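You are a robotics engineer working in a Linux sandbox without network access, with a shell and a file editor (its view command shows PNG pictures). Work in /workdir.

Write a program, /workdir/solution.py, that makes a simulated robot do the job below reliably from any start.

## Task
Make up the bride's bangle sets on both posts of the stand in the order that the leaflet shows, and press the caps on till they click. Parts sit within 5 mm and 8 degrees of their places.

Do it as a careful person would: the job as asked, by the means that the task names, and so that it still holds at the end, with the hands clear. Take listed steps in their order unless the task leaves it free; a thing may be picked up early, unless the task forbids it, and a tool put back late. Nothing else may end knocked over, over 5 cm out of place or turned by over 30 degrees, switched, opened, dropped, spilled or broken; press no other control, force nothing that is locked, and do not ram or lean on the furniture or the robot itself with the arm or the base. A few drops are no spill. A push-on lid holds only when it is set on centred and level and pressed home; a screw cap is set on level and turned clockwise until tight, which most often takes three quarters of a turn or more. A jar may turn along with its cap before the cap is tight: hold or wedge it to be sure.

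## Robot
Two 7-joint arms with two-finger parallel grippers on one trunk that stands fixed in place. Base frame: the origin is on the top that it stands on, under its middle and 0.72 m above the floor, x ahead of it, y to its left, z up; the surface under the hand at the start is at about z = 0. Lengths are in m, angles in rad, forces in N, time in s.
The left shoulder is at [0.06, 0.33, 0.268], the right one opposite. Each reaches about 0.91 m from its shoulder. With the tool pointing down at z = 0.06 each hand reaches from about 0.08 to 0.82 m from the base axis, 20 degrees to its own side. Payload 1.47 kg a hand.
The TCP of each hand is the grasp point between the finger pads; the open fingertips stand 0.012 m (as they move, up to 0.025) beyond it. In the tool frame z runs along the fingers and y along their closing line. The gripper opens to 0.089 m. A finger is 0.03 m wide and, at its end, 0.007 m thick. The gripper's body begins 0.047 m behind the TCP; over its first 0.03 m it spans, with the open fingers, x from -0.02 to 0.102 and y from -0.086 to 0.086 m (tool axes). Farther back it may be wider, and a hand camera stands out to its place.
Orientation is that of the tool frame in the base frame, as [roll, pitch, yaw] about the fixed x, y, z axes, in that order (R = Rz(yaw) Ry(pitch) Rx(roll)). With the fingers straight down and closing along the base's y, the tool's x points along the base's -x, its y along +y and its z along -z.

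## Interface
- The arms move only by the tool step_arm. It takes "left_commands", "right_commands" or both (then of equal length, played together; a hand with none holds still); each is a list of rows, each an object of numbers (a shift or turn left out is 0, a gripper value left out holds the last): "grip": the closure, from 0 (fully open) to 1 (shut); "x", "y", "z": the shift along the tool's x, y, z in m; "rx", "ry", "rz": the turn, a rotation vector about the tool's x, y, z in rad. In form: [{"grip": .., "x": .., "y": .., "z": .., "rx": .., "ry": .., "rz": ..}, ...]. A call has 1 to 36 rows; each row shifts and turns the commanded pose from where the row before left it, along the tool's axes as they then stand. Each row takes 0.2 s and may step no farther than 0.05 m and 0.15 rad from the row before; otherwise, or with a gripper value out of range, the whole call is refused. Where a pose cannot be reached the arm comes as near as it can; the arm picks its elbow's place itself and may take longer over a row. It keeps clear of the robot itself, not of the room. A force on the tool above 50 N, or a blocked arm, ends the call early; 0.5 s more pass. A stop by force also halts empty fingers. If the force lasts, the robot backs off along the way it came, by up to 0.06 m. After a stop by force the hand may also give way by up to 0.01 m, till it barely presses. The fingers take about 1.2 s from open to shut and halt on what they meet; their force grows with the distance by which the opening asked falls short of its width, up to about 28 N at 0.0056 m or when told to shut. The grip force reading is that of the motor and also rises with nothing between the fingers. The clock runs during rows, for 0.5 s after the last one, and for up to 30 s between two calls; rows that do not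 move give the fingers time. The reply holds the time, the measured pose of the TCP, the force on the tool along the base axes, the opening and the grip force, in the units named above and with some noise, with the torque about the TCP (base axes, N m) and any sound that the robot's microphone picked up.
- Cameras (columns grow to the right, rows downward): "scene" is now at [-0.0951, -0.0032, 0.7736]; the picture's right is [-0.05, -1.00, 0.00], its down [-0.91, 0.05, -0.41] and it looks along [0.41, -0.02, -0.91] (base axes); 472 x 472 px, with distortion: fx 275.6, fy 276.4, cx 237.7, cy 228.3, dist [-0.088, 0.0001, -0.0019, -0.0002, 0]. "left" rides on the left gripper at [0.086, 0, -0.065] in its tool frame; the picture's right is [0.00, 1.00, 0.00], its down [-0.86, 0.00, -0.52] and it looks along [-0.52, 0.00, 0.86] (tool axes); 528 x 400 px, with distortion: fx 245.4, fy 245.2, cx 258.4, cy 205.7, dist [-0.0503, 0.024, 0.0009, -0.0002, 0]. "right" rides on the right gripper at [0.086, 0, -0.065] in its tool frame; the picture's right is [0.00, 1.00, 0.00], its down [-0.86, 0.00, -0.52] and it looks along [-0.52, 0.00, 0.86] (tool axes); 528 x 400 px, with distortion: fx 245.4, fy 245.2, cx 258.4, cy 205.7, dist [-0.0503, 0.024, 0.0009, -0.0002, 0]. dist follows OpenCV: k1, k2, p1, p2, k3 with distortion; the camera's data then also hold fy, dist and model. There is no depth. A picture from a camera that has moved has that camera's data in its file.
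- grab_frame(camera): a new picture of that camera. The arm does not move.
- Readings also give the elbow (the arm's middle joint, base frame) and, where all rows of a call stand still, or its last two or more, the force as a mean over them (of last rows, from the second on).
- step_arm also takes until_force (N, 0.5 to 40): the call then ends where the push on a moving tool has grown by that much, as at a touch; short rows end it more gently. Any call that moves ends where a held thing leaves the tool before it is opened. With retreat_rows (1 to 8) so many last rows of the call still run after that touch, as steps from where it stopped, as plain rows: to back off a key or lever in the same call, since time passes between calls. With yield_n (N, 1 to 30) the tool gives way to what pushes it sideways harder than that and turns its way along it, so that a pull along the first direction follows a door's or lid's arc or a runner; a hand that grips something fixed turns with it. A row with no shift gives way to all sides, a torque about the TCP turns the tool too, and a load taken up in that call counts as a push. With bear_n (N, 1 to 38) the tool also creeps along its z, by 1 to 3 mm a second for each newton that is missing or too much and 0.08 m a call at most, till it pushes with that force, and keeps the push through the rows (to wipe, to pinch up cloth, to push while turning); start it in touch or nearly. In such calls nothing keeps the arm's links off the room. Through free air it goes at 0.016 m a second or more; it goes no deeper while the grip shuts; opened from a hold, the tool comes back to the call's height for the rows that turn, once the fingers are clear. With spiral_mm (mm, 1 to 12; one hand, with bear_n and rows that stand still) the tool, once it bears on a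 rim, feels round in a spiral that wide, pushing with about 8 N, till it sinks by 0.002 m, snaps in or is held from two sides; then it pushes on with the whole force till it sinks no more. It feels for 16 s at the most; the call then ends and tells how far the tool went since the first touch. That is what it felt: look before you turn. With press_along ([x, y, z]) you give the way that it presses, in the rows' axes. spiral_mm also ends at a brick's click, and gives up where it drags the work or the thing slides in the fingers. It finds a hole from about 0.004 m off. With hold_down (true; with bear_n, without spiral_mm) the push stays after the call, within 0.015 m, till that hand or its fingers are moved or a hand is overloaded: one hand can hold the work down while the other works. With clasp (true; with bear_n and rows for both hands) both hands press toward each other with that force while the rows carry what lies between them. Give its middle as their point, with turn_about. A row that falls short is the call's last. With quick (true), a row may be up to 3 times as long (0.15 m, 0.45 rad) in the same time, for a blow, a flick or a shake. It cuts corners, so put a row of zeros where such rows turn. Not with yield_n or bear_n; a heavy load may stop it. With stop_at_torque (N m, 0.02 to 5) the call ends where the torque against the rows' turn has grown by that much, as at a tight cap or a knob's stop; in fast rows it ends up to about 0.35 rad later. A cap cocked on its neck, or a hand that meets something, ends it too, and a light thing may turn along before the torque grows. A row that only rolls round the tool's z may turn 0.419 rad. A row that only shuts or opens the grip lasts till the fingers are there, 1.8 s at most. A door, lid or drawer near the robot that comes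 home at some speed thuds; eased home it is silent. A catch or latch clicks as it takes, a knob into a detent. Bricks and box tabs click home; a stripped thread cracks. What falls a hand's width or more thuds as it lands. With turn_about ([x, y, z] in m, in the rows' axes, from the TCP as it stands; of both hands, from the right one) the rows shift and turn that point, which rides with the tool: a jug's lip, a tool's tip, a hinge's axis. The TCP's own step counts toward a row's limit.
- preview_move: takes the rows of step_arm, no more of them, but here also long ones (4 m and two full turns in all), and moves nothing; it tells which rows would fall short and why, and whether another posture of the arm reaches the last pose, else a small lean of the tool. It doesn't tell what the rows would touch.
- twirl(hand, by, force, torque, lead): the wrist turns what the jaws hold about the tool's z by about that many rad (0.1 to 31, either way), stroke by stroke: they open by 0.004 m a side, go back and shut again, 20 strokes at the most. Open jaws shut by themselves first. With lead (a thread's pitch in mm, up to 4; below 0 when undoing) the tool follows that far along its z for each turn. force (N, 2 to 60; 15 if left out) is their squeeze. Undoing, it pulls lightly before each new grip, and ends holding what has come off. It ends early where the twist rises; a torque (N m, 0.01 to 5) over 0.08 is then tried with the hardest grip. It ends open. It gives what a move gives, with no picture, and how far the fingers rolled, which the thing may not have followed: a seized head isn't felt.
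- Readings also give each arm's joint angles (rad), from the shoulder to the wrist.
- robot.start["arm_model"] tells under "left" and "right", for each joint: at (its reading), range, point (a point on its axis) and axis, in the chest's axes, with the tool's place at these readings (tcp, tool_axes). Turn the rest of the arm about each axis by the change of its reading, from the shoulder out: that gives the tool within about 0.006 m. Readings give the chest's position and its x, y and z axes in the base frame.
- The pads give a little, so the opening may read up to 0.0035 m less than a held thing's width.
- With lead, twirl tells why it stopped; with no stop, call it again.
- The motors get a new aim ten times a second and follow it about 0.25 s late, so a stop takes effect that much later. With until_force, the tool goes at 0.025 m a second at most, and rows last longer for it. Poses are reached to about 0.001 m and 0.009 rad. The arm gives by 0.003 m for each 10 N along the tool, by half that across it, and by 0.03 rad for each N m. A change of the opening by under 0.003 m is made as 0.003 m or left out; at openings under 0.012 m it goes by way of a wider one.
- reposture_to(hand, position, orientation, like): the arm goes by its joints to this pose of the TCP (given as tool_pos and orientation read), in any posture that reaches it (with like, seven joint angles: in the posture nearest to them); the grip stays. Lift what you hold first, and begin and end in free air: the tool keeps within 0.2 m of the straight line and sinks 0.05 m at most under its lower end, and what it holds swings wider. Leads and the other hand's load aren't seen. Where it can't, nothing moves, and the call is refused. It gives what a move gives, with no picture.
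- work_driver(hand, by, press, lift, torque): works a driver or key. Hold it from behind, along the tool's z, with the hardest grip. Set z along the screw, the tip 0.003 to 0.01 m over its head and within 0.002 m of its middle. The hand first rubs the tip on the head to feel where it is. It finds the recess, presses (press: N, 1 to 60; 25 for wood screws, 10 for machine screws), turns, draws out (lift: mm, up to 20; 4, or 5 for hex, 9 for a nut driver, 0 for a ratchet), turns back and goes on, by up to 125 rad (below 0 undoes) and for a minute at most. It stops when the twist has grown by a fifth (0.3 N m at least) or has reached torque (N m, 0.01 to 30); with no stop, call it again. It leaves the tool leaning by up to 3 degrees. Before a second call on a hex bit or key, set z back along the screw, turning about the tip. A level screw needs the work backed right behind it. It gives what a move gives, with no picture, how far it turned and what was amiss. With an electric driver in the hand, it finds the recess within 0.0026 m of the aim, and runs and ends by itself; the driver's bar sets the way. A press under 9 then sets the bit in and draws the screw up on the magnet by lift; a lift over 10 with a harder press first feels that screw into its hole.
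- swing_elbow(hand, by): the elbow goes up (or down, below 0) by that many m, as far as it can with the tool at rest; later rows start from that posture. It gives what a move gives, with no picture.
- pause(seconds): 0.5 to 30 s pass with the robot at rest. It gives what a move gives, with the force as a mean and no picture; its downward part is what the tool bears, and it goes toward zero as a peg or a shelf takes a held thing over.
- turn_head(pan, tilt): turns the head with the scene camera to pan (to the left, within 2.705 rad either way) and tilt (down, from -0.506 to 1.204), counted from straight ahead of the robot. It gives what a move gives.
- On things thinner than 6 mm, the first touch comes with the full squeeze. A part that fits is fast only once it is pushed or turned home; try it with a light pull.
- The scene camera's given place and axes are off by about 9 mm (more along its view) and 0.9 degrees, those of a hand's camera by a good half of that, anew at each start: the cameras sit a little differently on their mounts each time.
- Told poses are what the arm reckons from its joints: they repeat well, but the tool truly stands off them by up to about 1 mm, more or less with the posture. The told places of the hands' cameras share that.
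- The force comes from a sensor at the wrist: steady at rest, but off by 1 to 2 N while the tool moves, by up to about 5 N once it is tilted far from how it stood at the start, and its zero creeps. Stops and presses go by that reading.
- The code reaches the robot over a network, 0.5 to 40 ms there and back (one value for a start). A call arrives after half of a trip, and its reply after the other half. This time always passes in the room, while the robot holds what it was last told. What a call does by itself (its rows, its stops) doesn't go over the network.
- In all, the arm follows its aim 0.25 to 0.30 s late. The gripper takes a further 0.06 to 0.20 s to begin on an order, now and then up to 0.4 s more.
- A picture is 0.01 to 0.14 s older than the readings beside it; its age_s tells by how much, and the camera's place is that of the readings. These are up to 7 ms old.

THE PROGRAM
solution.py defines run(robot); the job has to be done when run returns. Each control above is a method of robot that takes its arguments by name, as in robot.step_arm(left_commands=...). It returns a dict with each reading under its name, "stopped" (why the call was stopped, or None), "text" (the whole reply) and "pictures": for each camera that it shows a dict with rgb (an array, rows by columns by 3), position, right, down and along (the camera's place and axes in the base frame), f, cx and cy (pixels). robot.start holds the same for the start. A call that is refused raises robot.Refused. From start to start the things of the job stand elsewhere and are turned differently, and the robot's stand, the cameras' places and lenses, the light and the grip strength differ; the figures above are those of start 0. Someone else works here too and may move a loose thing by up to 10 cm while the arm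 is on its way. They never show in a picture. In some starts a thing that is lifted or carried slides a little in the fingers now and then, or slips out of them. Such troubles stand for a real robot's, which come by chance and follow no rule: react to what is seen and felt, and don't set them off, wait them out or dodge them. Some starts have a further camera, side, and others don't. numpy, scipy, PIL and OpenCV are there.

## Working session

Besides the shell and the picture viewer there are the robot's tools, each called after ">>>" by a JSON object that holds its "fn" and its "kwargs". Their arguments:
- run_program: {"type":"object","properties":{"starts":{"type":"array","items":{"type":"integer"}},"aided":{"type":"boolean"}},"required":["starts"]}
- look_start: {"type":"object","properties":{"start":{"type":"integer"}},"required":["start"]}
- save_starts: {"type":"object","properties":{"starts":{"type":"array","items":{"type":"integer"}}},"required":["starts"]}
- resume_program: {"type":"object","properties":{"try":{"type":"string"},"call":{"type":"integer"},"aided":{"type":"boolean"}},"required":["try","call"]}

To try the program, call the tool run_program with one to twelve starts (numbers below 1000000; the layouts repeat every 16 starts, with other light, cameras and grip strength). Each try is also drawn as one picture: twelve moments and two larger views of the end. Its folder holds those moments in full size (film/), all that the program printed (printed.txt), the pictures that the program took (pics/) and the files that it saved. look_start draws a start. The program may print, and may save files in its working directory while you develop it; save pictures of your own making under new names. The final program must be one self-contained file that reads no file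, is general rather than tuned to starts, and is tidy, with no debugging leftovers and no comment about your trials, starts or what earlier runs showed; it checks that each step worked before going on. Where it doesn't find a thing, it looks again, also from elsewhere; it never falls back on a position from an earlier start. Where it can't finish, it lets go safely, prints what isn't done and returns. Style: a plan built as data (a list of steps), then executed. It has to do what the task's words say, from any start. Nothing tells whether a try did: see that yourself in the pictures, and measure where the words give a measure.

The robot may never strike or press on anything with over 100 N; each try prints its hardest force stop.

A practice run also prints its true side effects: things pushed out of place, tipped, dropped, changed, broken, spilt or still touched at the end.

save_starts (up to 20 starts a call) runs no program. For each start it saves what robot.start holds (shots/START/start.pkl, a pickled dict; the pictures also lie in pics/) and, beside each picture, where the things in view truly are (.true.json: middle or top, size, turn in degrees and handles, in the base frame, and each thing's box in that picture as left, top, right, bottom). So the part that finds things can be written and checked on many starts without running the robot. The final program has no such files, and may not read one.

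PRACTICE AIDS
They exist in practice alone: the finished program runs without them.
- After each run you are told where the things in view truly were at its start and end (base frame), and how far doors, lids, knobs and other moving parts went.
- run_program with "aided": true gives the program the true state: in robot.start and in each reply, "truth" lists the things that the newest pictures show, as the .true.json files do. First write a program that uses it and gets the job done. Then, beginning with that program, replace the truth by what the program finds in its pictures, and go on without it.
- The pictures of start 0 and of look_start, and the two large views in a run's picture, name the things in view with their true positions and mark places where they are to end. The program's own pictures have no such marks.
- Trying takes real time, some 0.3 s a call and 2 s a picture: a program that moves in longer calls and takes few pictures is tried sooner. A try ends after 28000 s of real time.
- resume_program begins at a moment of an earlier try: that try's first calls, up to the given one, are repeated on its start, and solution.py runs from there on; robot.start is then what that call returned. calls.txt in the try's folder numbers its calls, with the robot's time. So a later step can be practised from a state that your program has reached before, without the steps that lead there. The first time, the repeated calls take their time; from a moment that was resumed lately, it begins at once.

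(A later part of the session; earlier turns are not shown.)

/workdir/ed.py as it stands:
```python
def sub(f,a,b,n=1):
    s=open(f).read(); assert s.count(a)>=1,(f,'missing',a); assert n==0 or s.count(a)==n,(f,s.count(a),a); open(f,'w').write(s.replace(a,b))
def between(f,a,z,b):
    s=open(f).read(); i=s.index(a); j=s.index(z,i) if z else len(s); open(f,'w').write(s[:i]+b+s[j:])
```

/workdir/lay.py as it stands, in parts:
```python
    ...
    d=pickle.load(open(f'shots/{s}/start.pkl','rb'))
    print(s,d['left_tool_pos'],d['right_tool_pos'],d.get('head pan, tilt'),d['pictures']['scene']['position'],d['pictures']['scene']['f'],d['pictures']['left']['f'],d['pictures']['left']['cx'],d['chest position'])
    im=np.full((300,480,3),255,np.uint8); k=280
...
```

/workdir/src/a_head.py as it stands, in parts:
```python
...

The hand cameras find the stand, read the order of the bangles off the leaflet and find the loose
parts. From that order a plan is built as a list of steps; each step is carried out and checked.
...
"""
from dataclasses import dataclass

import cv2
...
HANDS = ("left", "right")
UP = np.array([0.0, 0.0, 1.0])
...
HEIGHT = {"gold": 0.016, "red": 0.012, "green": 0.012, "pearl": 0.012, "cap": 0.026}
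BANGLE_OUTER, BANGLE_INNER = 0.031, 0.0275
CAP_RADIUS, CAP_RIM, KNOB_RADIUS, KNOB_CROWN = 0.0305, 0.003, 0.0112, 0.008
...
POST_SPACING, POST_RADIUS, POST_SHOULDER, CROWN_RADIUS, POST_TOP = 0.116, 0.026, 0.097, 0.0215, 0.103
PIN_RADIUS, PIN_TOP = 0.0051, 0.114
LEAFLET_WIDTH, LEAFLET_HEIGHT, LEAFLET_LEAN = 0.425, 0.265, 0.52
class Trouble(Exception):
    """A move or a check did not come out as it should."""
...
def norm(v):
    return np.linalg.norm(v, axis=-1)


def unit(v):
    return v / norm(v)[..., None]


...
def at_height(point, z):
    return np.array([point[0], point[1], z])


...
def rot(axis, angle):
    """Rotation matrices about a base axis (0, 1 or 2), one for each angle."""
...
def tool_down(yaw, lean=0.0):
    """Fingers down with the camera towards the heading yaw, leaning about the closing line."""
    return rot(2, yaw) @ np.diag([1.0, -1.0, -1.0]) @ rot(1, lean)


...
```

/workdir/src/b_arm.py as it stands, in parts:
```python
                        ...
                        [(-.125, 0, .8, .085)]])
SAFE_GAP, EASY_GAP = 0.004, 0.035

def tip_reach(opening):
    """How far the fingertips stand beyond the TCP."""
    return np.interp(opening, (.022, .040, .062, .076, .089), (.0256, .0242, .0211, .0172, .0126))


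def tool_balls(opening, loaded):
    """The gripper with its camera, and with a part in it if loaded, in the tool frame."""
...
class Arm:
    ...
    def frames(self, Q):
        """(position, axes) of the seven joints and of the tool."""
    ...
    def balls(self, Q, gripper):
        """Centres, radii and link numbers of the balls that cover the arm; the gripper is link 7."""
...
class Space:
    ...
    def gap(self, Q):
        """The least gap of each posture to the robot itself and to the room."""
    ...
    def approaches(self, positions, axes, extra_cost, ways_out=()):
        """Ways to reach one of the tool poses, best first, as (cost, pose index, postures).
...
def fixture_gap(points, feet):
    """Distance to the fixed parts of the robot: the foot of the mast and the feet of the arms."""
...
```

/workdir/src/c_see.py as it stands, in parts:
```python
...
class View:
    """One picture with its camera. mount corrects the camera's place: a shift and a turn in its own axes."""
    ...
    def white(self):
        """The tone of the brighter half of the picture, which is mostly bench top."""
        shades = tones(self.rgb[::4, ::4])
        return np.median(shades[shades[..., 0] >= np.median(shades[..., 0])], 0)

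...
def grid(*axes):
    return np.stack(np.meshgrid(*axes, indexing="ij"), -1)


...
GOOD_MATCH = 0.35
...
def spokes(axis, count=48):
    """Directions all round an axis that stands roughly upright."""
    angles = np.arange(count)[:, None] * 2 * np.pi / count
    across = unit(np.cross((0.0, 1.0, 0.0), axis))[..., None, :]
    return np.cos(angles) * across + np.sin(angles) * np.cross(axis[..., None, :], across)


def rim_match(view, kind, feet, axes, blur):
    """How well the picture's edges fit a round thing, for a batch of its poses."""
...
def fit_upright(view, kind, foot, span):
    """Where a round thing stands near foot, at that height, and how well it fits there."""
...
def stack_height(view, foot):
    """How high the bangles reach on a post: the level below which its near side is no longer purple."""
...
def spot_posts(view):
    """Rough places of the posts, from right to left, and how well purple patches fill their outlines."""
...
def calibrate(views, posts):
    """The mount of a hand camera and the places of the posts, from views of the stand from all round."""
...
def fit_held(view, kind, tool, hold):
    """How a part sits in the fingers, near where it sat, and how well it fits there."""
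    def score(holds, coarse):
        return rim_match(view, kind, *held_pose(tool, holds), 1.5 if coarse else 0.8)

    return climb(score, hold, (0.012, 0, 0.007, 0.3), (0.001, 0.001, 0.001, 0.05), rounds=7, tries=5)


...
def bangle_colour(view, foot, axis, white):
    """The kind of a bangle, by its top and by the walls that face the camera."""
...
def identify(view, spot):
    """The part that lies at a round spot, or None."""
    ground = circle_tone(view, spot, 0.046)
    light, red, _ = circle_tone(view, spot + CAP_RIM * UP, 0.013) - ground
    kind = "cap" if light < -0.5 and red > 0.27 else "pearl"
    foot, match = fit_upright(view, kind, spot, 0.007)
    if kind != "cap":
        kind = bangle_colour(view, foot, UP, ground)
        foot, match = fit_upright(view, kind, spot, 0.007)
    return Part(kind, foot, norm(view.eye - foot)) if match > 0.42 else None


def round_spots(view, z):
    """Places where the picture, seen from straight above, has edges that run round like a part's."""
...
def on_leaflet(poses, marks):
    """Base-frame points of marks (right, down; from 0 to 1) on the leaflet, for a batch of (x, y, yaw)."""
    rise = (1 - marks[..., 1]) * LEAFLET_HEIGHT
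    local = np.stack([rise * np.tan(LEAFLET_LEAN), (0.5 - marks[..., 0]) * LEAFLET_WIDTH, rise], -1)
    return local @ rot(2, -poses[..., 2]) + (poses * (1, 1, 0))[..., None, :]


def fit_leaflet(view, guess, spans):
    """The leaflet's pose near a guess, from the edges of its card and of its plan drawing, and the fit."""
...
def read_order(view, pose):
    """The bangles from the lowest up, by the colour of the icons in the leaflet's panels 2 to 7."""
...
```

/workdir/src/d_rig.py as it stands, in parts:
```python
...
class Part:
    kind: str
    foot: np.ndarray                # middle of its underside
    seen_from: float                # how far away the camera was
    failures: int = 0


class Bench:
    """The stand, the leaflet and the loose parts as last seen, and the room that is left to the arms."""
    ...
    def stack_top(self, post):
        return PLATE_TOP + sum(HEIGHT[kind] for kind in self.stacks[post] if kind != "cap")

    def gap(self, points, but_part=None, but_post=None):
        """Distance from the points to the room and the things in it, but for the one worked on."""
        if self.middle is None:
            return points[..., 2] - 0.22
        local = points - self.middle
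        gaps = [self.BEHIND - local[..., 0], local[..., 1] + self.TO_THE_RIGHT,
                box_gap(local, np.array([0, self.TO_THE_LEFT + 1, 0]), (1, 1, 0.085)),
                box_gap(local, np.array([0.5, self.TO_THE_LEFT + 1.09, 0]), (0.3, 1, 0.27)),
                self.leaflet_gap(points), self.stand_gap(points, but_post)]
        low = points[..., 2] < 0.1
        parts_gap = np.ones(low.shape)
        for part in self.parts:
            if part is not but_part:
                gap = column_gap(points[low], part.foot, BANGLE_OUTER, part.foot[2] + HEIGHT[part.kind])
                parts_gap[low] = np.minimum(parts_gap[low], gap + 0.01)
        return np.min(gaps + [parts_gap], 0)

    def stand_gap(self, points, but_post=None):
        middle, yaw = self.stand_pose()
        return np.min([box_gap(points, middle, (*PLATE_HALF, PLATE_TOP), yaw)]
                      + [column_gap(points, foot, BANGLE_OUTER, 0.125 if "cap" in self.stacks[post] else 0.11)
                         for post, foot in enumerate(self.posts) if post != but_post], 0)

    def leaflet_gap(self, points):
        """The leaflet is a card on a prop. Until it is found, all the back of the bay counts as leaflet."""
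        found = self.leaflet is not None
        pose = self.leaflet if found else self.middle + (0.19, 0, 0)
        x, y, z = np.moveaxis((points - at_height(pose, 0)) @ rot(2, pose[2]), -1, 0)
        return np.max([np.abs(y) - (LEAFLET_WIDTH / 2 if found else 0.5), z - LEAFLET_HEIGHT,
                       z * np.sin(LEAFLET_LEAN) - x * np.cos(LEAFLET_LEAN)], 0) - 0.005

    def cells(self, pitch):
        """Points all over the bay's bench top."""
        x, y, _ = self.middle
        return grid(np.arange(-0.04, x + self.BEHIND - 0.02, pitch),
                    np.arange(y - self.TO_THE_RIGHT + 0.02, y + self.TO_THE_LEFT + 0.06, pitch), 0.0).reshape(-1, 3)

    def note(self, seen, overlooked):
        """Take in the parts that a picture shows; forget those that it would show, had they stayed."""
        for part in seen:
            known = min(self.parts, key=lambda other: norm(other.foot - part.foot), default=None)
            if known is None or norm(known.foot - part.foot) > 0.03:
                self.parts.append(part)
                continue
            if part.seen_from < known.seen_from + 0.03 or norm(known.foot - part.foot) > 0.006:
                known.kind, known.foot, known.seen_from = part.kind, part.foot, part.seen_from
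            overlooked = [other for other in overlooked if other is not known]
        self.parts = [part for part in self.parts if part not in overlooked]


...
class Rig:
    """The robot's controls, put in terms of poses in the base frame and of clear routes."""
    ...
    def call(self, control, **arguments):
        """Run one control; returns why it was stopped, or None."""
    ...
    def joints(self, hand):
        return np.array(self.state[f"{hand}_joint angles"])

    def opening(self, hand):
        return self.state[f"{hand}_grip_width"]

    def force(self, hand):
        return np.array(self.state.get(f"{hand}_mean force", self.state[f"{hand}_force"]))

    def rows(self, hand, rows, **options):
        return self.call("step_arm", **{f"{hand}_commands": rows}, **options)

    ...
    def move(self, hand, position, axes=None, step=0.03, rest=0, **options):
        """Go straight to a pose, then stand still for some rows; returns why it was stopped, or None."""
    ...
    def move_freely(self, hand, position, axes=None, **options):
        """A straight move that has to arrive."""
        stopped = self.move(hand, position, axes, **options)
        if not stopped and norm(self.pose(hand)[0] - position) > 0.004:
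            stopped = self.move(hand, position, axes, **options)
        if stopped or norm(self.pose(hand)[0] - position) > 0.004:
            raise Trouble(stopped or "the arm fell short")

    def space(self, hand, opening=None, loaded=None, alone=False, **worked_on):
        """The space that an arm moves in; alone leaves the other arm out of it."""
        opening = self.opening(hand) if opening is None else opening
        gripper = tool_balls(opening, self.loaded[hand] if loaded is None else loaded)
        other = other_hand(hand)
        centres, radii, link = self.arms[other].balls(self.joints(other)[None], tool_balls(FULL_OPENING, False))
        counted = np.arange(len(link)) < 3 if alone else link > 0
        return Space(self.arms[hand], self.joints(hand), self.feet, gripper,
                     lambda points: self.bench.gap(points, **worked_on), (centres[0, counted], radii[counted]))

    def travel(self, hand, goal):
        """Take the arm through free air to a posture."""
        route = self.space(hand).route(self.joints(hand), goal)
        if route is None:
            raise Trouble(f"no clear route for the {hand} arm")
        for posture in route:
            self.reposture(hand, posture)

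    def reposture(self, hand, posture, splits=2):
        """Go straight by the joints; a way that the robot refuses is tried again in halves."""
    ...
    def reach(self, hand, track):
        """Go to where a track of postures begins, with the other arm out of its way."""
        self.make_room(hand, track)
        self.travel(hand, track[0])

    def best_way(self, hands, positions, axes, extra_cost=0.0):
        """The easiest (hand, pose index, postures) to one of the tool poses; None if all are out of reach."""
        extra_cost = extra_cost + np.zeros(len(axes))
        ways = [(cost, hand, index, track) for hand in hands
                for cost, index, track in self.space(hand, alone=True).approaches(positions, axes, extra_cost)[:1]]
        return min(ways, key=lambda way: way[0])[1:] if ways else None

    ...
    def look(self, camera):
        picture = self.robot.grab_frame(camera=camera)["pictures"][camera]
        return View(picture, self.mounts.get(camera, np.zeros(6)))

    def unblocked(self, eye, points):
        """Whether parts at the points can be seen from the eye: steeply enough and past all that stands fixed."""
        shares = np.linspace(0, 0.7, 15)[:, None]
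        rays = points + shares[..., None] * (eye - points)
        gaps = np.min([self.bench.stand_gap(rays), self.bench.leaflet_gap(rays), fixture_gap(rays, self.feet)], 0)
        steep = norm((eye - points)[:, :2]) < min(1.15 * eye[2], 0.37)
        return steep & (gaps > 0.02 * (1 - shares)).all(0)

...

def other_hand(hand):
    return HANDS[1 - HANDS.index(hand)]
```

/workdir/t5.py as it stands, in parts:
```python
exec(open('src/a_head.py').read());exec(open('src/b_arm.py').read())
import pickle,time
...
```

View /workdir/v/s.jpg

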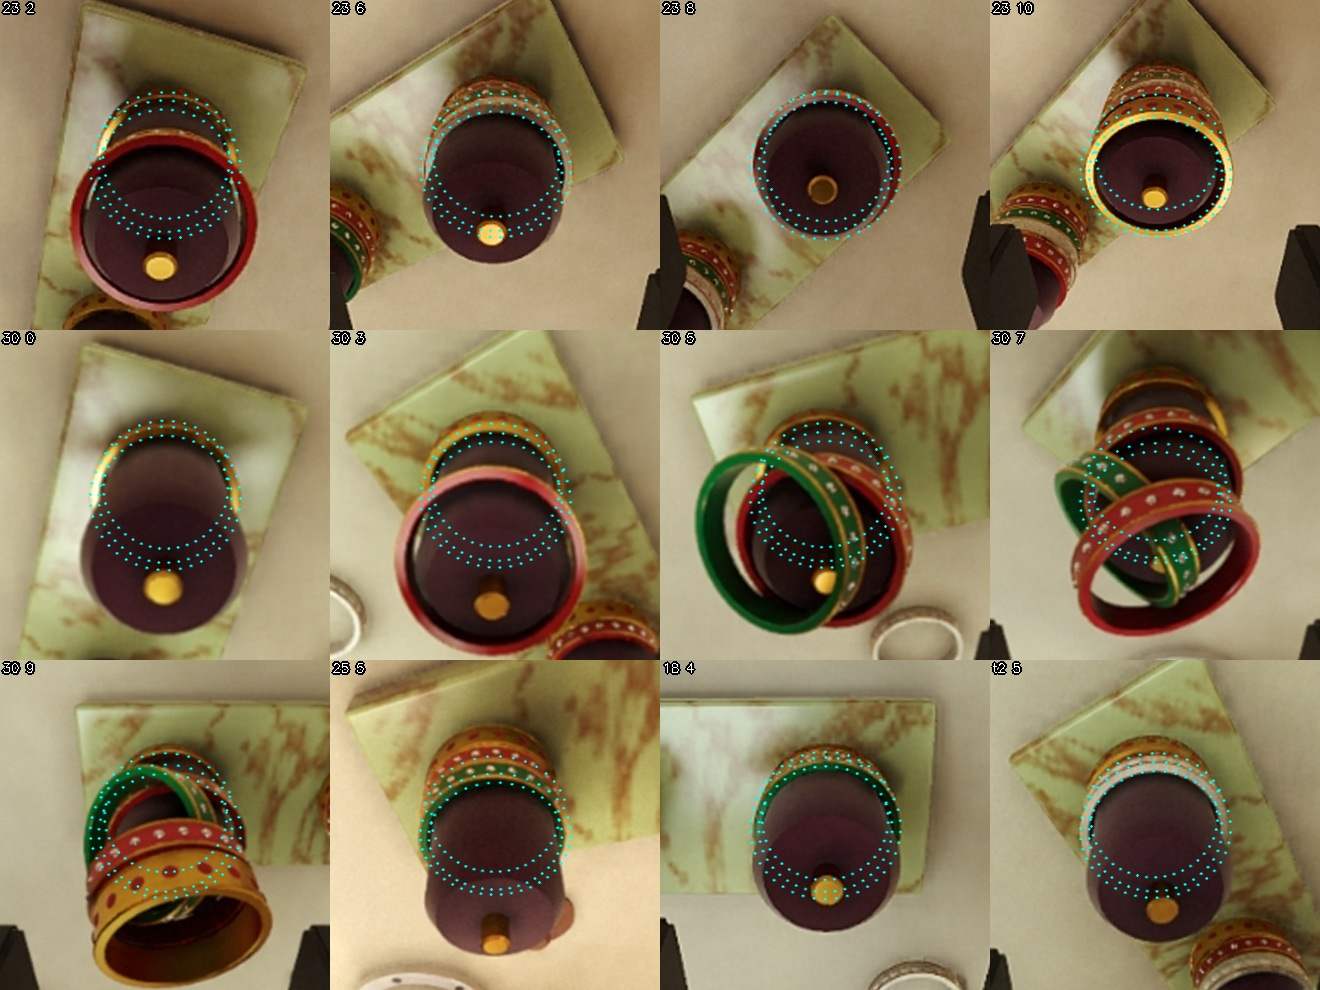

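```bash
cd /workdir && python3 - <<'E'
from ed import *
f='src/d_rig.py'
sub(f,'    seen_from: float                # how far away the camera was\n','    doubt: float = 0.0              # how poor the view was that told its kind\n')
between(f,'            if part.seen_from <','            overlooked = [','''            if part.doubt < known.doubt + 0.03 or norm(known.foot - part.foot) > 0.008:
                known.kind, known.doubt = part.kind, part.doubt
            known.foot = part.foot
''')
between(f,'    def unblocked','def other_hand','''    def unblocked(self, eye, points, spare=0.0):
        """Whether parts at the points can be seen from the eye: steeply enough and past all that stands fixed."""
        shares = np.linspace(0, 0.7, 15)[:, None]
        rays = points + shares[..., None] * (eye - points)
        gaps = np.min([self.bench.stand_gap(rays), self.bench.leaflet_gap(rays), fixture_gap(rays, self.feet)], 0)
        steep = norm((eye - points)[:, :2]) + 2 * spare < min(1.2 * eye[2], 0.38)
        return steep & (gaps > (0.012 + spare) * (1 - shares)).all(0)

    def in_sight(self, view, points, spare=0.0):
        """Whether parts at the points show whole, with some room to spare, in a picture just taken."""
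        outlines = points[:, None] + (0.035 + spare) * spokes(UP, 8)
        clear = self.unblocked(view.eye, points, spare) & view.frames(outlines).all(1)
        rays, lengths = unit(points - view.eye), norm(points - view.eye)[:, None]
        for hand, arm in self.arms.items():
            (centres,), radii, _ = arm.balls(self.joints(hand)[None], tool_balls(self.opening(hand), False))
            along = rays @ (centres - view.eye).T
            aside = np.sqrt(np.maximum(norm(centres - view.eye) ** 2 - along ** 2, 0))
            clear &= ((along < 0.04) | (aside > radii + (0.02 + spare) * along / lengths)).all(1)
        return clear


''')
sub(f,'return points[..., 2] - 0.22','return points[..., 2] - LEAFLET_HEIGHT')
sub(f,'''        picture = self.robot.grab_frame''','''        picture = self.robot.grab_frame''')
sub(f,'''        self.travel(hand, track[0])

    def best''','''        self.travel(hand, track[0])
        self.rows(hand, [{}])

    def best''')
f='src/c_see.py'
sub(f,'''    return Part(kind, foot, norm(view.eye - foot)) if match > 0.42 else None''','''    glare = unit(view.eye - foot)[2] > 0.975
    return Part(kind, foot, norm(view.eye - foot) + glare) if match > 0.42 else None''')
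sub(f,'''        return rim_match(view, kind, *held_pose(tool, holds), 1.5 if coarse else 0.8)
''','''        tipped = np.minimum(np.abs(holds[:, 3] - hold[3]), 0.1)
        return rim_match(view, kind, *held_pose(tool, holds), 1.5 if coarse else 0.8) - 0.4 * tipped
''')
sub('src/b_arm.py','SAFE_GAP, EASY_GAP =','CAMERA = np.array([0.086, 0, -0.065])      # in the tool frame\nSAFE_GAP, EASY_GAP =')
E
cat > src/e_job.py <<'E'
# ---------------------------------------------------------------- looking for things

class Scout:
    """Takes the hand cameras to where they see the stand, the leaflet and the parts."""

    def __init__(self, rig):
        self.rig, self.bench = rig, rig.bench
        self.unsearched = np.zeros((0, 3))

    def views_around(self):
        """Pictures from where the arms stand: as they are, with the wrists rolled and with the head turned."""
        rig = self.rig
        for camera in HANDS + ("scene",):
            yield rig.look(camera)
        for hand in reversed(HANDS):
            for roll in np.linspace(-2.5, 2.5, 6):
                sweep = np.linspace(rig.joints(hand), np.append(rig.joints(hand)[:6], roll), 20)
                gaps = rig.space(hand).gap(sweep)
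                if gaps.min() > min(gaps[0] - 0.005, 0.01):
                    rig.reposture(hand, sweep[-1])
                    yield rig.look(hand)
        if "head pan, tilt" in rig.state:
            for pan in (-0.9, 0.0, 0.9):
                rig.call("turn_head", pan=pan, tilt=1.0)
                yield rig.look("scene")

    def find_stand(self):
        for view in self.views_around():
            fill, posts = spot_posts(view)
            if fill > 0.62:
                self.bench.posts, self.bench.middle = posts, posts.mean(0)
                self.search_anew()
                return
        raise Trouble("the stand is nowhere to be seen")

    def calibrate_cameras(self):
        """Circle the stand with each hand that reaches it, to learn how its camera sits."""
        rig, bench = self.rig, self.bench
        leans = np.array([0, -0.2, 0.2])
        for hand in sorted(set(HANDS) - set(rig.mounts), key=lambda h: norm(rig.pose(h)[0] - bench.middle)):
            away = bench.middle - rig.arms[hand].shoulder
            views = []
            for turn, z in ((0, 0.29), (-0.7, 0.18), (-2.1, 0.18), (0.7, 0.18), (2.1, 0.18)):
                axes = tool_down(np.arctan2(away[1], away[0]) + turn, leans)
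                way = rig.best_way([hand], np.tile(at_height(bench.posts.mean(0), z), (3, 1)), axes, 20 * abs(leans))
                if way:
                    rig.reach(hand, way[2])
                    views.append(rig.look(hand))
                    if len(views) == 1:
                        self.sight_stand(views[0], 0.07)
            if len(views) >= 4:
                rig.mounts[hand], bench.posts = calibrate(views, bench.posts)
                bench.middle = bench.posts.mean(0)
        if not rig.mounts:
            raise Trouble("neither hand reaches the stand")

    def fit_post(self, view, post, near, span):
        """Where a post stands, by its top or by the cap on it, and how well that fits."""
        capped = "cap" in self.bench.stacks[post]
        foot, match = fit_upright(view, "cap" if capped else "post", at_height(near, POST_TOP * capped), span)
        return at_height(foot, 0), match

    def sight_stand(self, view, span):
        """Find both posts anew, within the span of where they were."""
        options = []
        for first in (0, 1):
            foot, _ = self.fit_post(view, first, self.bench.posts[first], span)
            guesses = self.bench.posts + foot - self.bench.posts[first]
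            posts, matches = zip(*(self.fit_post(view, post, guesses[post], 0.035) for post in (0, 1)))
            if min(matches) > GOOD_MATCH and abs(norm(posts[1] - posts[0]) - POST_SPACING) < 0.01:
                options.append((min(matches), np.array(posts)))
        if not options:
            raise Trouble("the posts are not where they were seen")
        self.bench.posts = max(options, key=lambda option: option[0])[1]

    def sight_post(self, hand, view, post):
        """Bring the stand's place up to date from a view of one post; returns whether that view showed it."""
        foot, match = self.fit_post(view, post, self.bench.posts[post], 0.008)
        if match > GOOD_MATCH:
            self.bench.posts = self.bench.posts + foot - self.bench.posts[post]
            return True
        axes = tool_down(HEADINGS[::2])
        _, view = self.look_from([hand], np.tile(at_height(self.bench.posts.mean(0), 0.29), (len(axes), 1)), axes)
        self.sight_stand(view, 0.12)
        return False

    def look_from(self, hands, positions, axes, extra_cost=0.0):
        """A picture from the easiest of some tool poses, with the hand that took it."""
        way = self.rig.best_way(hands, positions, axes, extra_cost)
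        if not way:
            raise Trouble("no hand reaches a place to look from")
        self.rig.reach(way[0], way[2])
        return way[0], self.rig.look(way[0])

    def look_at_stack(self, hand, post):
        """A picture of a post from the side and above."""
        headings, leans = grid(HEADINGS, (0, -0.2)).reshape(-1, 2).T
        axes = tool_down(headings, leans)
        for _ in range(2):
            eyes = self.bench.posts[post] + 0.125 * rot(2, headings)[:, :, 0]
            positions = (eyes - axes @ CAMERA) * (1, 1, 0) + 0.165 * UP
            turn = 1 - axes[:, :, 0] @ self.rig.pose(hand)[1][:, 0]
            _, view = self.look_from([hand], positions, axes, 2 * turn)
            if self.sight_post(hand, view, post):
                return view
        raise Trouble("the post's top cannot be seen")

    def read_leaflet(self):
        """Find the leaflet behind the stand, then read the order of the bangles from close by."""
        bench, hands = self.bench, list(self.rig.mounts)
        for side in (0, 0.3, -0.3):
            sides = side + np.array([0, -0.2, 0.2, -0.4, 0.4])
            axes = tool_down(np.pi + sides, -0.73)
            eyes = bench.middle + (0.29, 0, 0.33) - 0.31 * rot(2, sides)[:, :, 0]
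            _, view = self.look_from(hands, eyes - axes @ CAMERA, axes, 3 * abs(sides - side))
            pose, match = fit_leaflet(view, bench.middle + (0.25, 0, 0), (0.09, 0.2, 0.27))
            if match > 0.5:
                bench.leaflet = pose
                break
        else:
            raise Trouble("the leaflet is nowhere to be seen")
        sides, leans = grid((0, -0.2, 0.2), (-0.5, -0.35, -0.65)).reshape(-1, 2).T
        axes = tool_down(np.pi + pose[2] + sides, leans)
        eyes = on_leaflet(pose, np.array([[0.58, 0.28]])) - 0.19 * axes @ unit(np.array([-0.3, 0, 1]))
        _, view = self.look_from(hands, eyes - axes @ CAMERA, axes, 5 * abs(sides) + 3 * abs(leans + 0.5))
        pose, match = fit_leaflet(view, pose, (0.006, 0.006, 0.03))
        if match < 0.25:
            raise Trouble("the leaflet is not where it was seen")
        return read_order(view, pose)

    def search_anew(self):
        self.unsearched = self.bench.cells(0.03)

    def look_for_parts(self, hand):
        """Take a picture from where the hand is, and note the parts in it."""
        rig, bench = self.rig, self.bench
        view = rig.look(hand)
        spots = round_spots(view, 0.0)
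        seen = [identify(view, spot) for spot in spots[rig.in_sight(view, spots)]
                if spot[1] < bench.middle[1] + bench.TO_THE_LEFT + 0.1]
        bench.note([part for part in seen if part],
                   [part for part in bench.parts if rig.in_sight(view, part.foot[None], 0.008)[0]])
        aslant = unit(view.eye - self.unsearched)[:, 2] < 0.97
        self.unsearched = self.unsearched[~(aslant & rig.in_sight(view, self.unsearched, 0.01))]

    def search(self, wanted):
        """Look over the bench, where most of it is unsearched first, till the wanted parts are all found."""
        rig, bench = self.rig, self.bench
        eyes = bench.cells(0.11) + 0.36 * UP
        axes = tool_down(HEADINGS[::3])
        untried = np.ones((len(eyes), len(axes)), bool) & (bench.gap(eyes) > 0.05)[:, None]
        gains = None
        while Counter(wanted) - Counter(part.kind for part in bench.parts):
            if gains is None:
                gains = np.array([(in_field(eye, axes, self.unsearched)
                                   & rig.unblocked(eye, self.unsearched, 0.012)).sum(1) for eye in eyes])
            gains = gains * untried
            if gains.max() < 1:
                return False
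            best = np.argsort(-gains, axis=None)[:min(16, np.count_nonzero(gains))]
            i, j = np.unravel_index(best, gains.shape)
            way = rig.best_way(rig.mounts, eyes[i] - axes[j] @ CAMERA, axes[j], -4 * gains[i, j] / gains.max())
            if way:
                hand, k, track = way
                untried[i[k], j[k]], gains = False, None
                rig.reach(hand, track)
                self.look_for_parts(hand)
            else:
                untried[i, j] = False
        return True


def in_field(eye, axes, points):
    """For each tool orientation, which points a hand camera at the eye would show well, above the fingers."""
    x, y, z = np.moveaxis((points - eye) @ axes, -1, 0)
    return (x < -0.02 * z) & (x > -0.7 * z) & (np.abs(y) < 0.75 * z - 0.4 * x) & (np.hypot(x, y) > 0.26 * z)


# ---------------------------------------------------------------- handling the parts

HEADINGS = np.arange(24) * np.pi / 12
LEANS = (0.0, -0.2, 0.2, -0.4, 0.4, -0.55, 0.6, 0.8)
HOVER, CARRY_HEIGHT = 0.14, 0.14
DEEPEST = 0.05                      # a held bangle goes no lower on its post: the palm would meet the pin


@dataclass(frozen=True)
class Grip:
    width: float                    # of the part, where it is held
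    tips: float                     # height of the fingertips above the part's foot
    wide: float                     # the openings to come with, to squeeze with and to let go with
    tight: float
    loose: float


def grip_for(kind):
    if kind == "cap":
        return Grip(2 * KNOB_RADIUS, 0.013, 0.050, 0.010, 0.045)
    return Grip(2 * BANGLE_OUTER, 0.003, 0.078, 0.052, 0.074)


def planned_hold(kind, lean):
    grip = grip_for(kind)
    tips = np.array([0, 0, tip_reach(grip.width)])
    return np.append(tips - (grip.tips + 0.008 * abs(np.sin(lean))) * UP @ tool_down(0, lean), lean)


@dataclass
class Load:
    hand: str
    kind: str
    hold: np.ndarray


class Handler:
    """Picks the parts up and puts them on the posts, one at a time."""

    def __init__(self, scout):
        self.scout, self.rig, self.bench = scout, scout.rig, scout.bench
        self.load = None
        self.rng = np.random.default_rng(0)

    def seat(self, kind, post):
        """How low a held part's foot goes on the post."""
        return POST_TOP if kind == "cap" else max(self.bench.stack_top(post), DEEPEST) + 0.001

    def ways_down(self, load, part):
        """Ways to the part on the bench, along the fingers; after a failure, others than the last."""
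        axes = tool_down(HEADINGS, load.hold[3])
        space = self.rig.space(load.hand, grip_for(load.kind).wide, False, alone=True, but_part=part)
        return space.approaches(part.foot - axes @ load.hold[:3], axes, part.failures * self.rng.random(len(axes)),
                                [-HOVER * axes[:, :, 2]])

    def ways_on(self, load, post):
        """Ways onto a post: from a place where the camera sees its top, across and then straight down."""
        axes, foot = tool_down(HEADINGS, load.hold[3]), at_height(self.bench.posts[post], self.seat(load.kind, post))
        positions = foot - axes @ load.hold[:3]
        lifts = np.tile((CARRY_HEIGHT - foot[2]) * UP, (len(axes), 1))
        eyes, sight_lines = positions + lifts + axes @ CAMERA, axes @ (-0.22, 0, 1)
        aims = eyes + sight_lines * (POST_TOP - eyes[:, 2:]) / sight_lines[:, 2:]
        space = self.rig.space(load.hand, grip_for(load.kind).width, True, alone=True, but_post=post)
        return space.approaches(positions, axes, np.zeros(len(axes)), [lifts, (foot - aims) * (1, 1, 0)])

    def choose_grasp(self, part, post=None):
        """The best (load, way) to take a part, so that it can go onto the post if one is given; or None."""
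        best_cost, best = np.inf, None
        for lean, hand in product(LEANS, self.rig.mounts):
            if best_cost < 8 * abs(lean) + 2.5:
                break
            load = Load(hand, part.kind, planned_hold(part.kind, lean))
            down = self.ways_down(load, part)
            onward = down if post is None or not down else self.ways_on(load, post)
            if onward:
                cost = down[0][0] + onward[0][0] + 8 * abs(lean) + part.failures * self.rng.random()
                if cost < best_cost:
                    best_cost, best = cost, (load, down[0])
        return best

    def fetch(self, kind, post):
        """Pick up a part for a post. One that cannot go there as it lies is first moved to a better place."""
        if not self.scout.search([kind]):
            self.scout.search_anew()
            raise Trouble(f"no {kind} part is to be seen")
        parts = sorted((part for part in self.bench.parts if part.kind == kind),
                       key=lambda part: 0.2 * part.failures + norm(part.foot - self.bench.posts[post]))
        for target, part in product((post, None), parts):
            grasp = self.choose_grasp(part, target)
            if grasp:
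                self.pick(part, *grasp)
                if target is None:
                    part = self.set_down(post)
                    self.pick(part, *self.choose_grasp(part, post))
                return
        raise Trouble(f"no {kind} part is within reach")

    def pick(self, part, load, way):
        rig, hand, grip = self.rig, load.hand, grip_for(load.kind)
        axes, planned = tool_down(HEADINGS[way[1]], load.hold[3]), part.foot
        part.failures += 1
        rig.grip(hand, grip.wide)
        rig.reach(hand, way[2])
        self.scout.look_for_parts(hand)
        if part.foot is planned and part in self.bench.parts:
            self.bench.parts.remove(part)
        if part not in self.bench.parts or part.kind != load.kind or norm(part.foot - planned) > 0.008:
            self.scout.search_anew()
            raise Trouble(f"the {load.kind} part is not where it was seen")
        position = part.foot - axes @ load.hold[:3]
        try:
            rig.move_freely(hand, position - 0.03 * axes[:, 2], axes)
            rig.move(hand, position, axes, step=0.005, rest=1, until_force=4)
            if norm(rig.pose(hand)[0] - position) > 0.003:
                raise Trouble("the fingers met something on their way down")
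            rig.grip(hand, grip.tight)
            reached, axes_reached = rig.pose(hand)
            load.hold[:3] = (part.foot - reached) @ axes_reached * (1, 0, 1)
            self.take(load)
            self.bench.parts.remove(part)
            self.check_grip()
        finally:
            rig.move_freely(hand, position - HOVER * axes[:, 2], axes)

    def take(self, load):
        self.load, self.rig.loaded[load.hand] = load, True

    def let_go(self):
        load, self.load = self.load, None
        self.rig.loaded[load.hand] = False
        self.rig.grip(load.hand, grip_for(load.kind).loose)

    def check_grip(self):
        load = self.load
        if abs(self.rig.opening(load.hand) + 0.001 - grip_for(load.kind).width) > 0.004:
            self.let_go()
            self.scout.search_anew()
            raise Trouble(f"the {load.kind} part is not in the fingers")

    def set_down(self, post=None):
        """Lay the held part on a free place; if a post is given, on one from where it can go onto that."""
        rig, bench, load = self.rig, self.bench, self.load
        places = bench.cells(0.06)
        places = places[(bench.gap(places) > 0.07) & (fixture_gap(places, rig.feet) > 0.1)]
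        for place in sorted(places, key=lambda place: norm(place - bench.posts.mean(0)))[:25]:
            part = Part(load.kind, place)
            ways = self.ways_down(load, part)
            if ways and (post is None or self.choose_grasp(part, post)):
                break
        else:
            raise Trouble(f"no free place for the {load.kind} part")
        axes = tool_down(HEADINGS[ways[0][1]], load.hold[3])
        position = place - axes @ load.hold[:3]
        rig.reach(load.hand, ways[0][2])
        try:
            rig.move_freely(load.hand, position - 0.03 * axes[:, 2], axes)
            rig.move(load.hand, position, axes, step=0.004, until_force=4)
            self.let_go()
            bench.parts.append(part)
        finally:
            rig.move_freely(load.hand, position - HOVER * axes[:, 2], axes)
        return part

    def line_up(self, post):
        """Bring the held part level and centred over the post, by a picture that shows both."""
        rig, load = self.rig, self.load
        for _ in range(3):
            self.check_grip()
            ways = self.ways_on(load, post)
            if not ways:
                break
            rig.reach(load.hand, ways[0][2])
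            self.check_grip()
            view, before = rig.look(load.hand), load.hold
            hold, match = fit_held(view, load.kind, rig.pose(load.hand), before)
            if match < 0.42:
                break
            load.hold = hold
            seen = load.kind if load.kind == "cap" else bangle_colour(view, *self.held_pose(), view.white())
            if seen != load.kind:
                load.kind = seen
                break
            if self.scout.sight_post(load.hand, view, post) and abs(hold[3] - before[3]) < 0.1:
                axes = tool_down(HEADINGS[ways[0][1]], hold[3])
                for z in (CARRY_HEIGHT - 0.005, PIN_TOP + 0.006):
                    rig.move_freely(load.hand, at_height(self.bench.posts[post], z) - axes @ hold[:3], axes, rest=1)
                return axes
        self.set_down()
        raise Trouble("the part has to be taken anew")

    def held_pose(self):
        return held_pose(self.rig.pose(self.load.hand), self.load.hold)

    def put_on(self, post):
        """Lower the held part onto the post and let go of it, but only once it has gone down."""
        rig, load = self.rig, self.load
        axes = self.line_up(post)
        seat = self.seat(load.kind, post)
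        position = at_height(self.bench.posts[post], seat) - axes @ load.hold[:3]
        try:
            if load.kind == "cap":
                rig.move(load.hand, position, axes, step=0.002, until_force=3)
                rig.rows(load.hand, [{}] * 8, bear_n=36, spiral_mm=4, press_along=(-UP @ axes).tolist())
            else:
                rig.move(load.hand, position, axes, step=0.004, until_force=6, yield_n=2)
            self.check_grip()
            if self.held_pose()[0][2] > seat + 0.007:
                raise Trouble(f"the {load.kind} part does not go down")
            self.let_go()
        finally:
            rig.rise(load.hand)

    def push_down(self, hand, post, opening, height, force):
        """Push on what is on a post with the fingertips, from the given height on; returns how low they got."""
        rig = self.rig
        headings, leans = grid(HEADINGS, (0, -0.2, 0.2)).reshape(-1, 2).T
        axes = tool_down(headings, leans)
        positions = at_height(self.bench.posts[post], height) - tip_reach(opening) * axes[:, :, 2]
        lifts = np.tile((0.15 - height) * UP, (len(axes), 1))
        ways = rig.space(hand, opening, alone=True, but_post=post).approaches(positions, axes, 20 * abs(leans), [lifts])
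        if not ways:
            raise Trouble("the post is out of reach")
        _, k, track = ways[0]
        rig.grip(hand, opening)
        rig.reach(hand, track)
        try:
            rig.move(hand, positions[k], axes[k], step=0.004, until_force=6, yield_n=3)
            if force:
                rig.rows(hand, [{}] * 12, bear_n=force, press_along=(-UP @ axes[k]).tolist())
            return rig.pose(hand)[0][2] - positions[k, 2] + height
        finally:
            rig.rise(hand)


# ---------------------------------------------------------------- the plan

@dataclass
class Step:
    title: str
    action: Callable
    arguments: tuple = ()
    tries: int = 3


class Job:
    """The steps of the job. Each one raises Trouble unless it has seen or felt that it worked."""

    def __init__(self, robot):
        self.bench = Bench()
        self.rig = Rig(robot, self.bench)
        self.scout = Scout(self.rig)
        self.handler = Handler(self.scout)
        self.order = []
        self.carrier = None         # the hand that had this step's part, which may by now be on its post

    def preparation(self):
        return [Step("find the stand", self.scout.find_stand),
                Step("calibrate the hand cameras", self.scout.calibrate_cameras),
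                Step("read the leaflet", self.read_leaflet),
                Step("find the parts", self.find_parts)]

    def assembly(self):
        posts = list(enumerate(("right", "left")))
        return ([Step(f"thread bangle {layer} ({kind}) onto the {side} post", self.thread, (kind, post), 8)
                 for layer, kind in enumerate(self.order, 1) for post, side in posts]
                + [Step(f"press a cap onto the {side} post", self.cap, (post,), 8) for post, side in posts])

    def ending(self):
        return [Step("put down what is held", self.put_down), Step("take the hands clear", self.clear_hands)]

    def read_leaflet(self):
        self.order = self.scout.read_leaflet()
        print("The leaflet shows, from the bottom up:", ", ".join(self.order))

    def find_parts(self):
        if not self.scout.search(2 * (self.order + ["cap"])):
            print("Not all parts are in sight yet; they will be looked for again in their turn.")
            self.scout.search_anew()

    def bring(self, kind, post):
        handler = self.handler
        if handler.load and handler.load.kind != kind:
            handler.set_down()
        if not handler.load:
            handler.fetch(kind, post)
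        self.carrier = handler.load.hand
        handler.put_on(post)

    def thread(self, kind, post):
        if self.handler.load or not self.carrier:
            self.bring(kind, post)
        top = self.bench.stack_top(post) + HEIGHT[kind]
        view = self.scout.look_at_stack(self.carrier, post)
        excess = stack_height(view, self.bench.posts[post]) - min(top, POST_SHOULDER)
        if excess < -0.007:
            self.carrier = None
            raise Trouble("the bangle is not on the post")
        if excess > 0.008:
            lowest = max(top, DEEPEST)
            if self.handler.push_down(self.carrier, post, 2 * BANGLE_INNER + 0.002, lowest, 0) > lowest + 0.004:
                raise Trouble("the bangle sticks on the post")
        self.bench.stacks[post].append(kind)
        self.carrier = None

    def cap(self, post):
        if self.handler.load or not self.carrier:
            self.rig.heard.clear()
            self.bring("cap", post)
        self.bench.stacks[post].append("cap")
        self.carrier = None

    def put_down(self):
        if self.handler.load:
            self.handler.check_grip()
            self.handler.set_down()

    def clear_hands(self):
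        for hand in HANDS:
            self.rig.rise(hand, 0.24)


def execute(plan):
    """Carry out the steps in turn, each with its tries; returns those that are not done."""
    for number, step in enumerate(plan):
        for _ in range(step.tries):
            try:
                step.action(*step.arguments)
                break
            except Trouble as trouble:
                print(f"{step.title}: {trouble}")
        else:
            return plan[number:]
    return []


def run(robot):
    job = Job(robot)
    undone = execute(job.preparation())
    undone = undone + job.assembly() if undone else execute(job.assembly())
    undone += execute(job.ending())
    print("Not done: " + "; ".join(step.title for step in undone) if undone else "Both bangle sets are made up.")
E
python3 - <<'E'
from ed import *
sub('src/a_head.py','from dataclasses import dataclass\n','from collections import Counter\nfrom dataclasses import dataclass\nfrom itertools import product\nfrom typing import Callable\n')
sub('src/d_rig.py','''    def space(self''','''    def rise(self, hand, z=0.165):
        """Go straight up to at least that height."""
        position = self.pose(hand)[0]
        if position[2] < z:
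            self.move_freely(hand, at_height(position, z))

    def space(self''')
E
cat > exp/dev.py <<'E'


# ======== development wrapper
import pickle as _pk,time as _tm,traceback as _tb,builtins as _bi
np.set_printoptions(precision=4,suppress=True,linewidth=200)
_shots=[];_J=[];_t0=_tm.time();_f=[]
def _log(*a):
    _bi.print('%6.1f %4.0f'%(_J[0].state['time_s'] if _J else 0,_tm.time()-_t0),*a,file=_f[0],flush=True)
def print(*a): _log('PRINT',*a); _bi.print(*[str(x)[:170] for x in a])
def _wrap(owner,name,fmt):
    g=owner if isinstance(owner,dict) else None; f=g[name] if g else getattr(owner,name)
    def w(*a,**k):
        r=f(*a,**k); s=fmt(r,*a,**k)
        if s is not None: _log(name,*s)
        return r
    if g: g[name]=w
    else: setattr(owner,name,w)
def _look(self,camera):
    r=self.robot.grab_frame(camera=camera);p=dict(r['pictures'][camera]);who=[f.name for f in _tb.extract_stack()[:-1] if f.name!='w'][-3:]
    v=View(p,self.mounts.get(camera,np.zeros(6)));p.pop('rgb');b=self.bench
    _shots.append(dict(tag=who,hand=camera,pic=p,truth=r.get('truth'),mount=self.mounts.get(camera),posts=b.posts,leaflet=b.leaflet,stacks=[list(s) for s in b.stacks],state={k:v for k,v in self.state.items() if k not in('pictures','truth','text')}));_log('look',len(_shots)-1,camera,who[-2:]);return v
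Rig.look=_look
G=globals()
_wrap(Rig,'__init__',lambda r,s,*a:_J.append(s))
_wrap(Rig,'call',lambda r,s,c,**k:(c,r,s.state.get('heard'),[s.force(h) for h in HANDS],[s.opening(h) for h in HANDS],[s.pose(h)[0] for h in HANDS]) if r or s.state.get('heard') else None)
_wrap(Rig,'move',lambda r,s,h,p,*a,**k:(h,'off',((s.pose(h)[0]-p)@s.pose(h)[1]*1e3).round(1),'F',s.force(h)) if 'until_force' in k else None)
_wrap(G,'spot_posts',lambda r,v:(r[0],None if r[1] is None else r[1].mean(0)))
_wrap(G,'calibrate',lambda r,*a:(r[0]*1e3,r[1].ravel()))
_wrap(G,'fit_leaflet',lambda r,*a:r)
_wrap(G,'stack_height',lambda r,*a:('%.3f'%r,[round(_J[0].bench.stack_top(p),3) for p in(0,1)]))
_wrap(G,'fit_held',lambda r,v,k,t,h:(k,'%.2f'%r[1],((r[0]-h)*1e3).round(1)))
_wrap(Scout,'fit_post',lambda r,s,v,p,n,sp:(p,'%.2f'%r[1],r[0][:2],((r[0]-n)*1e3).round(1)[:2]))
_wrap(Scout,'look_for_parts',lambda r,s,h:(dict(Counter(p.kind for p in s.bench.parts)),len(s.unsearched)))
_wrap(Handler,'choose_grasp',lambda r,s,p,post=None:(p.kind,p.foot,post,r and (r[0].hand,float(r[0].hold[3]),round(float(r[1][0]),1))))
_run=run
def run(robot):
    _f.append(open('log.txt','w'))
    try: _run(robot)
    finally: _pk.dump(_shots,open('shots.pkl','wb'))
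E
cat > mk.sh <<'E'
#!/bin/sh
if [ "$1" = final ]; then cat src/*.py > solution.py; else cat src/*.py exp/dev.py $1 > solution.py; fi
python3 -c "import solution" && wc -l solution.py
E
chmod +x mk.sh; ./mk.sh
```

```text
1464 solution.py
```

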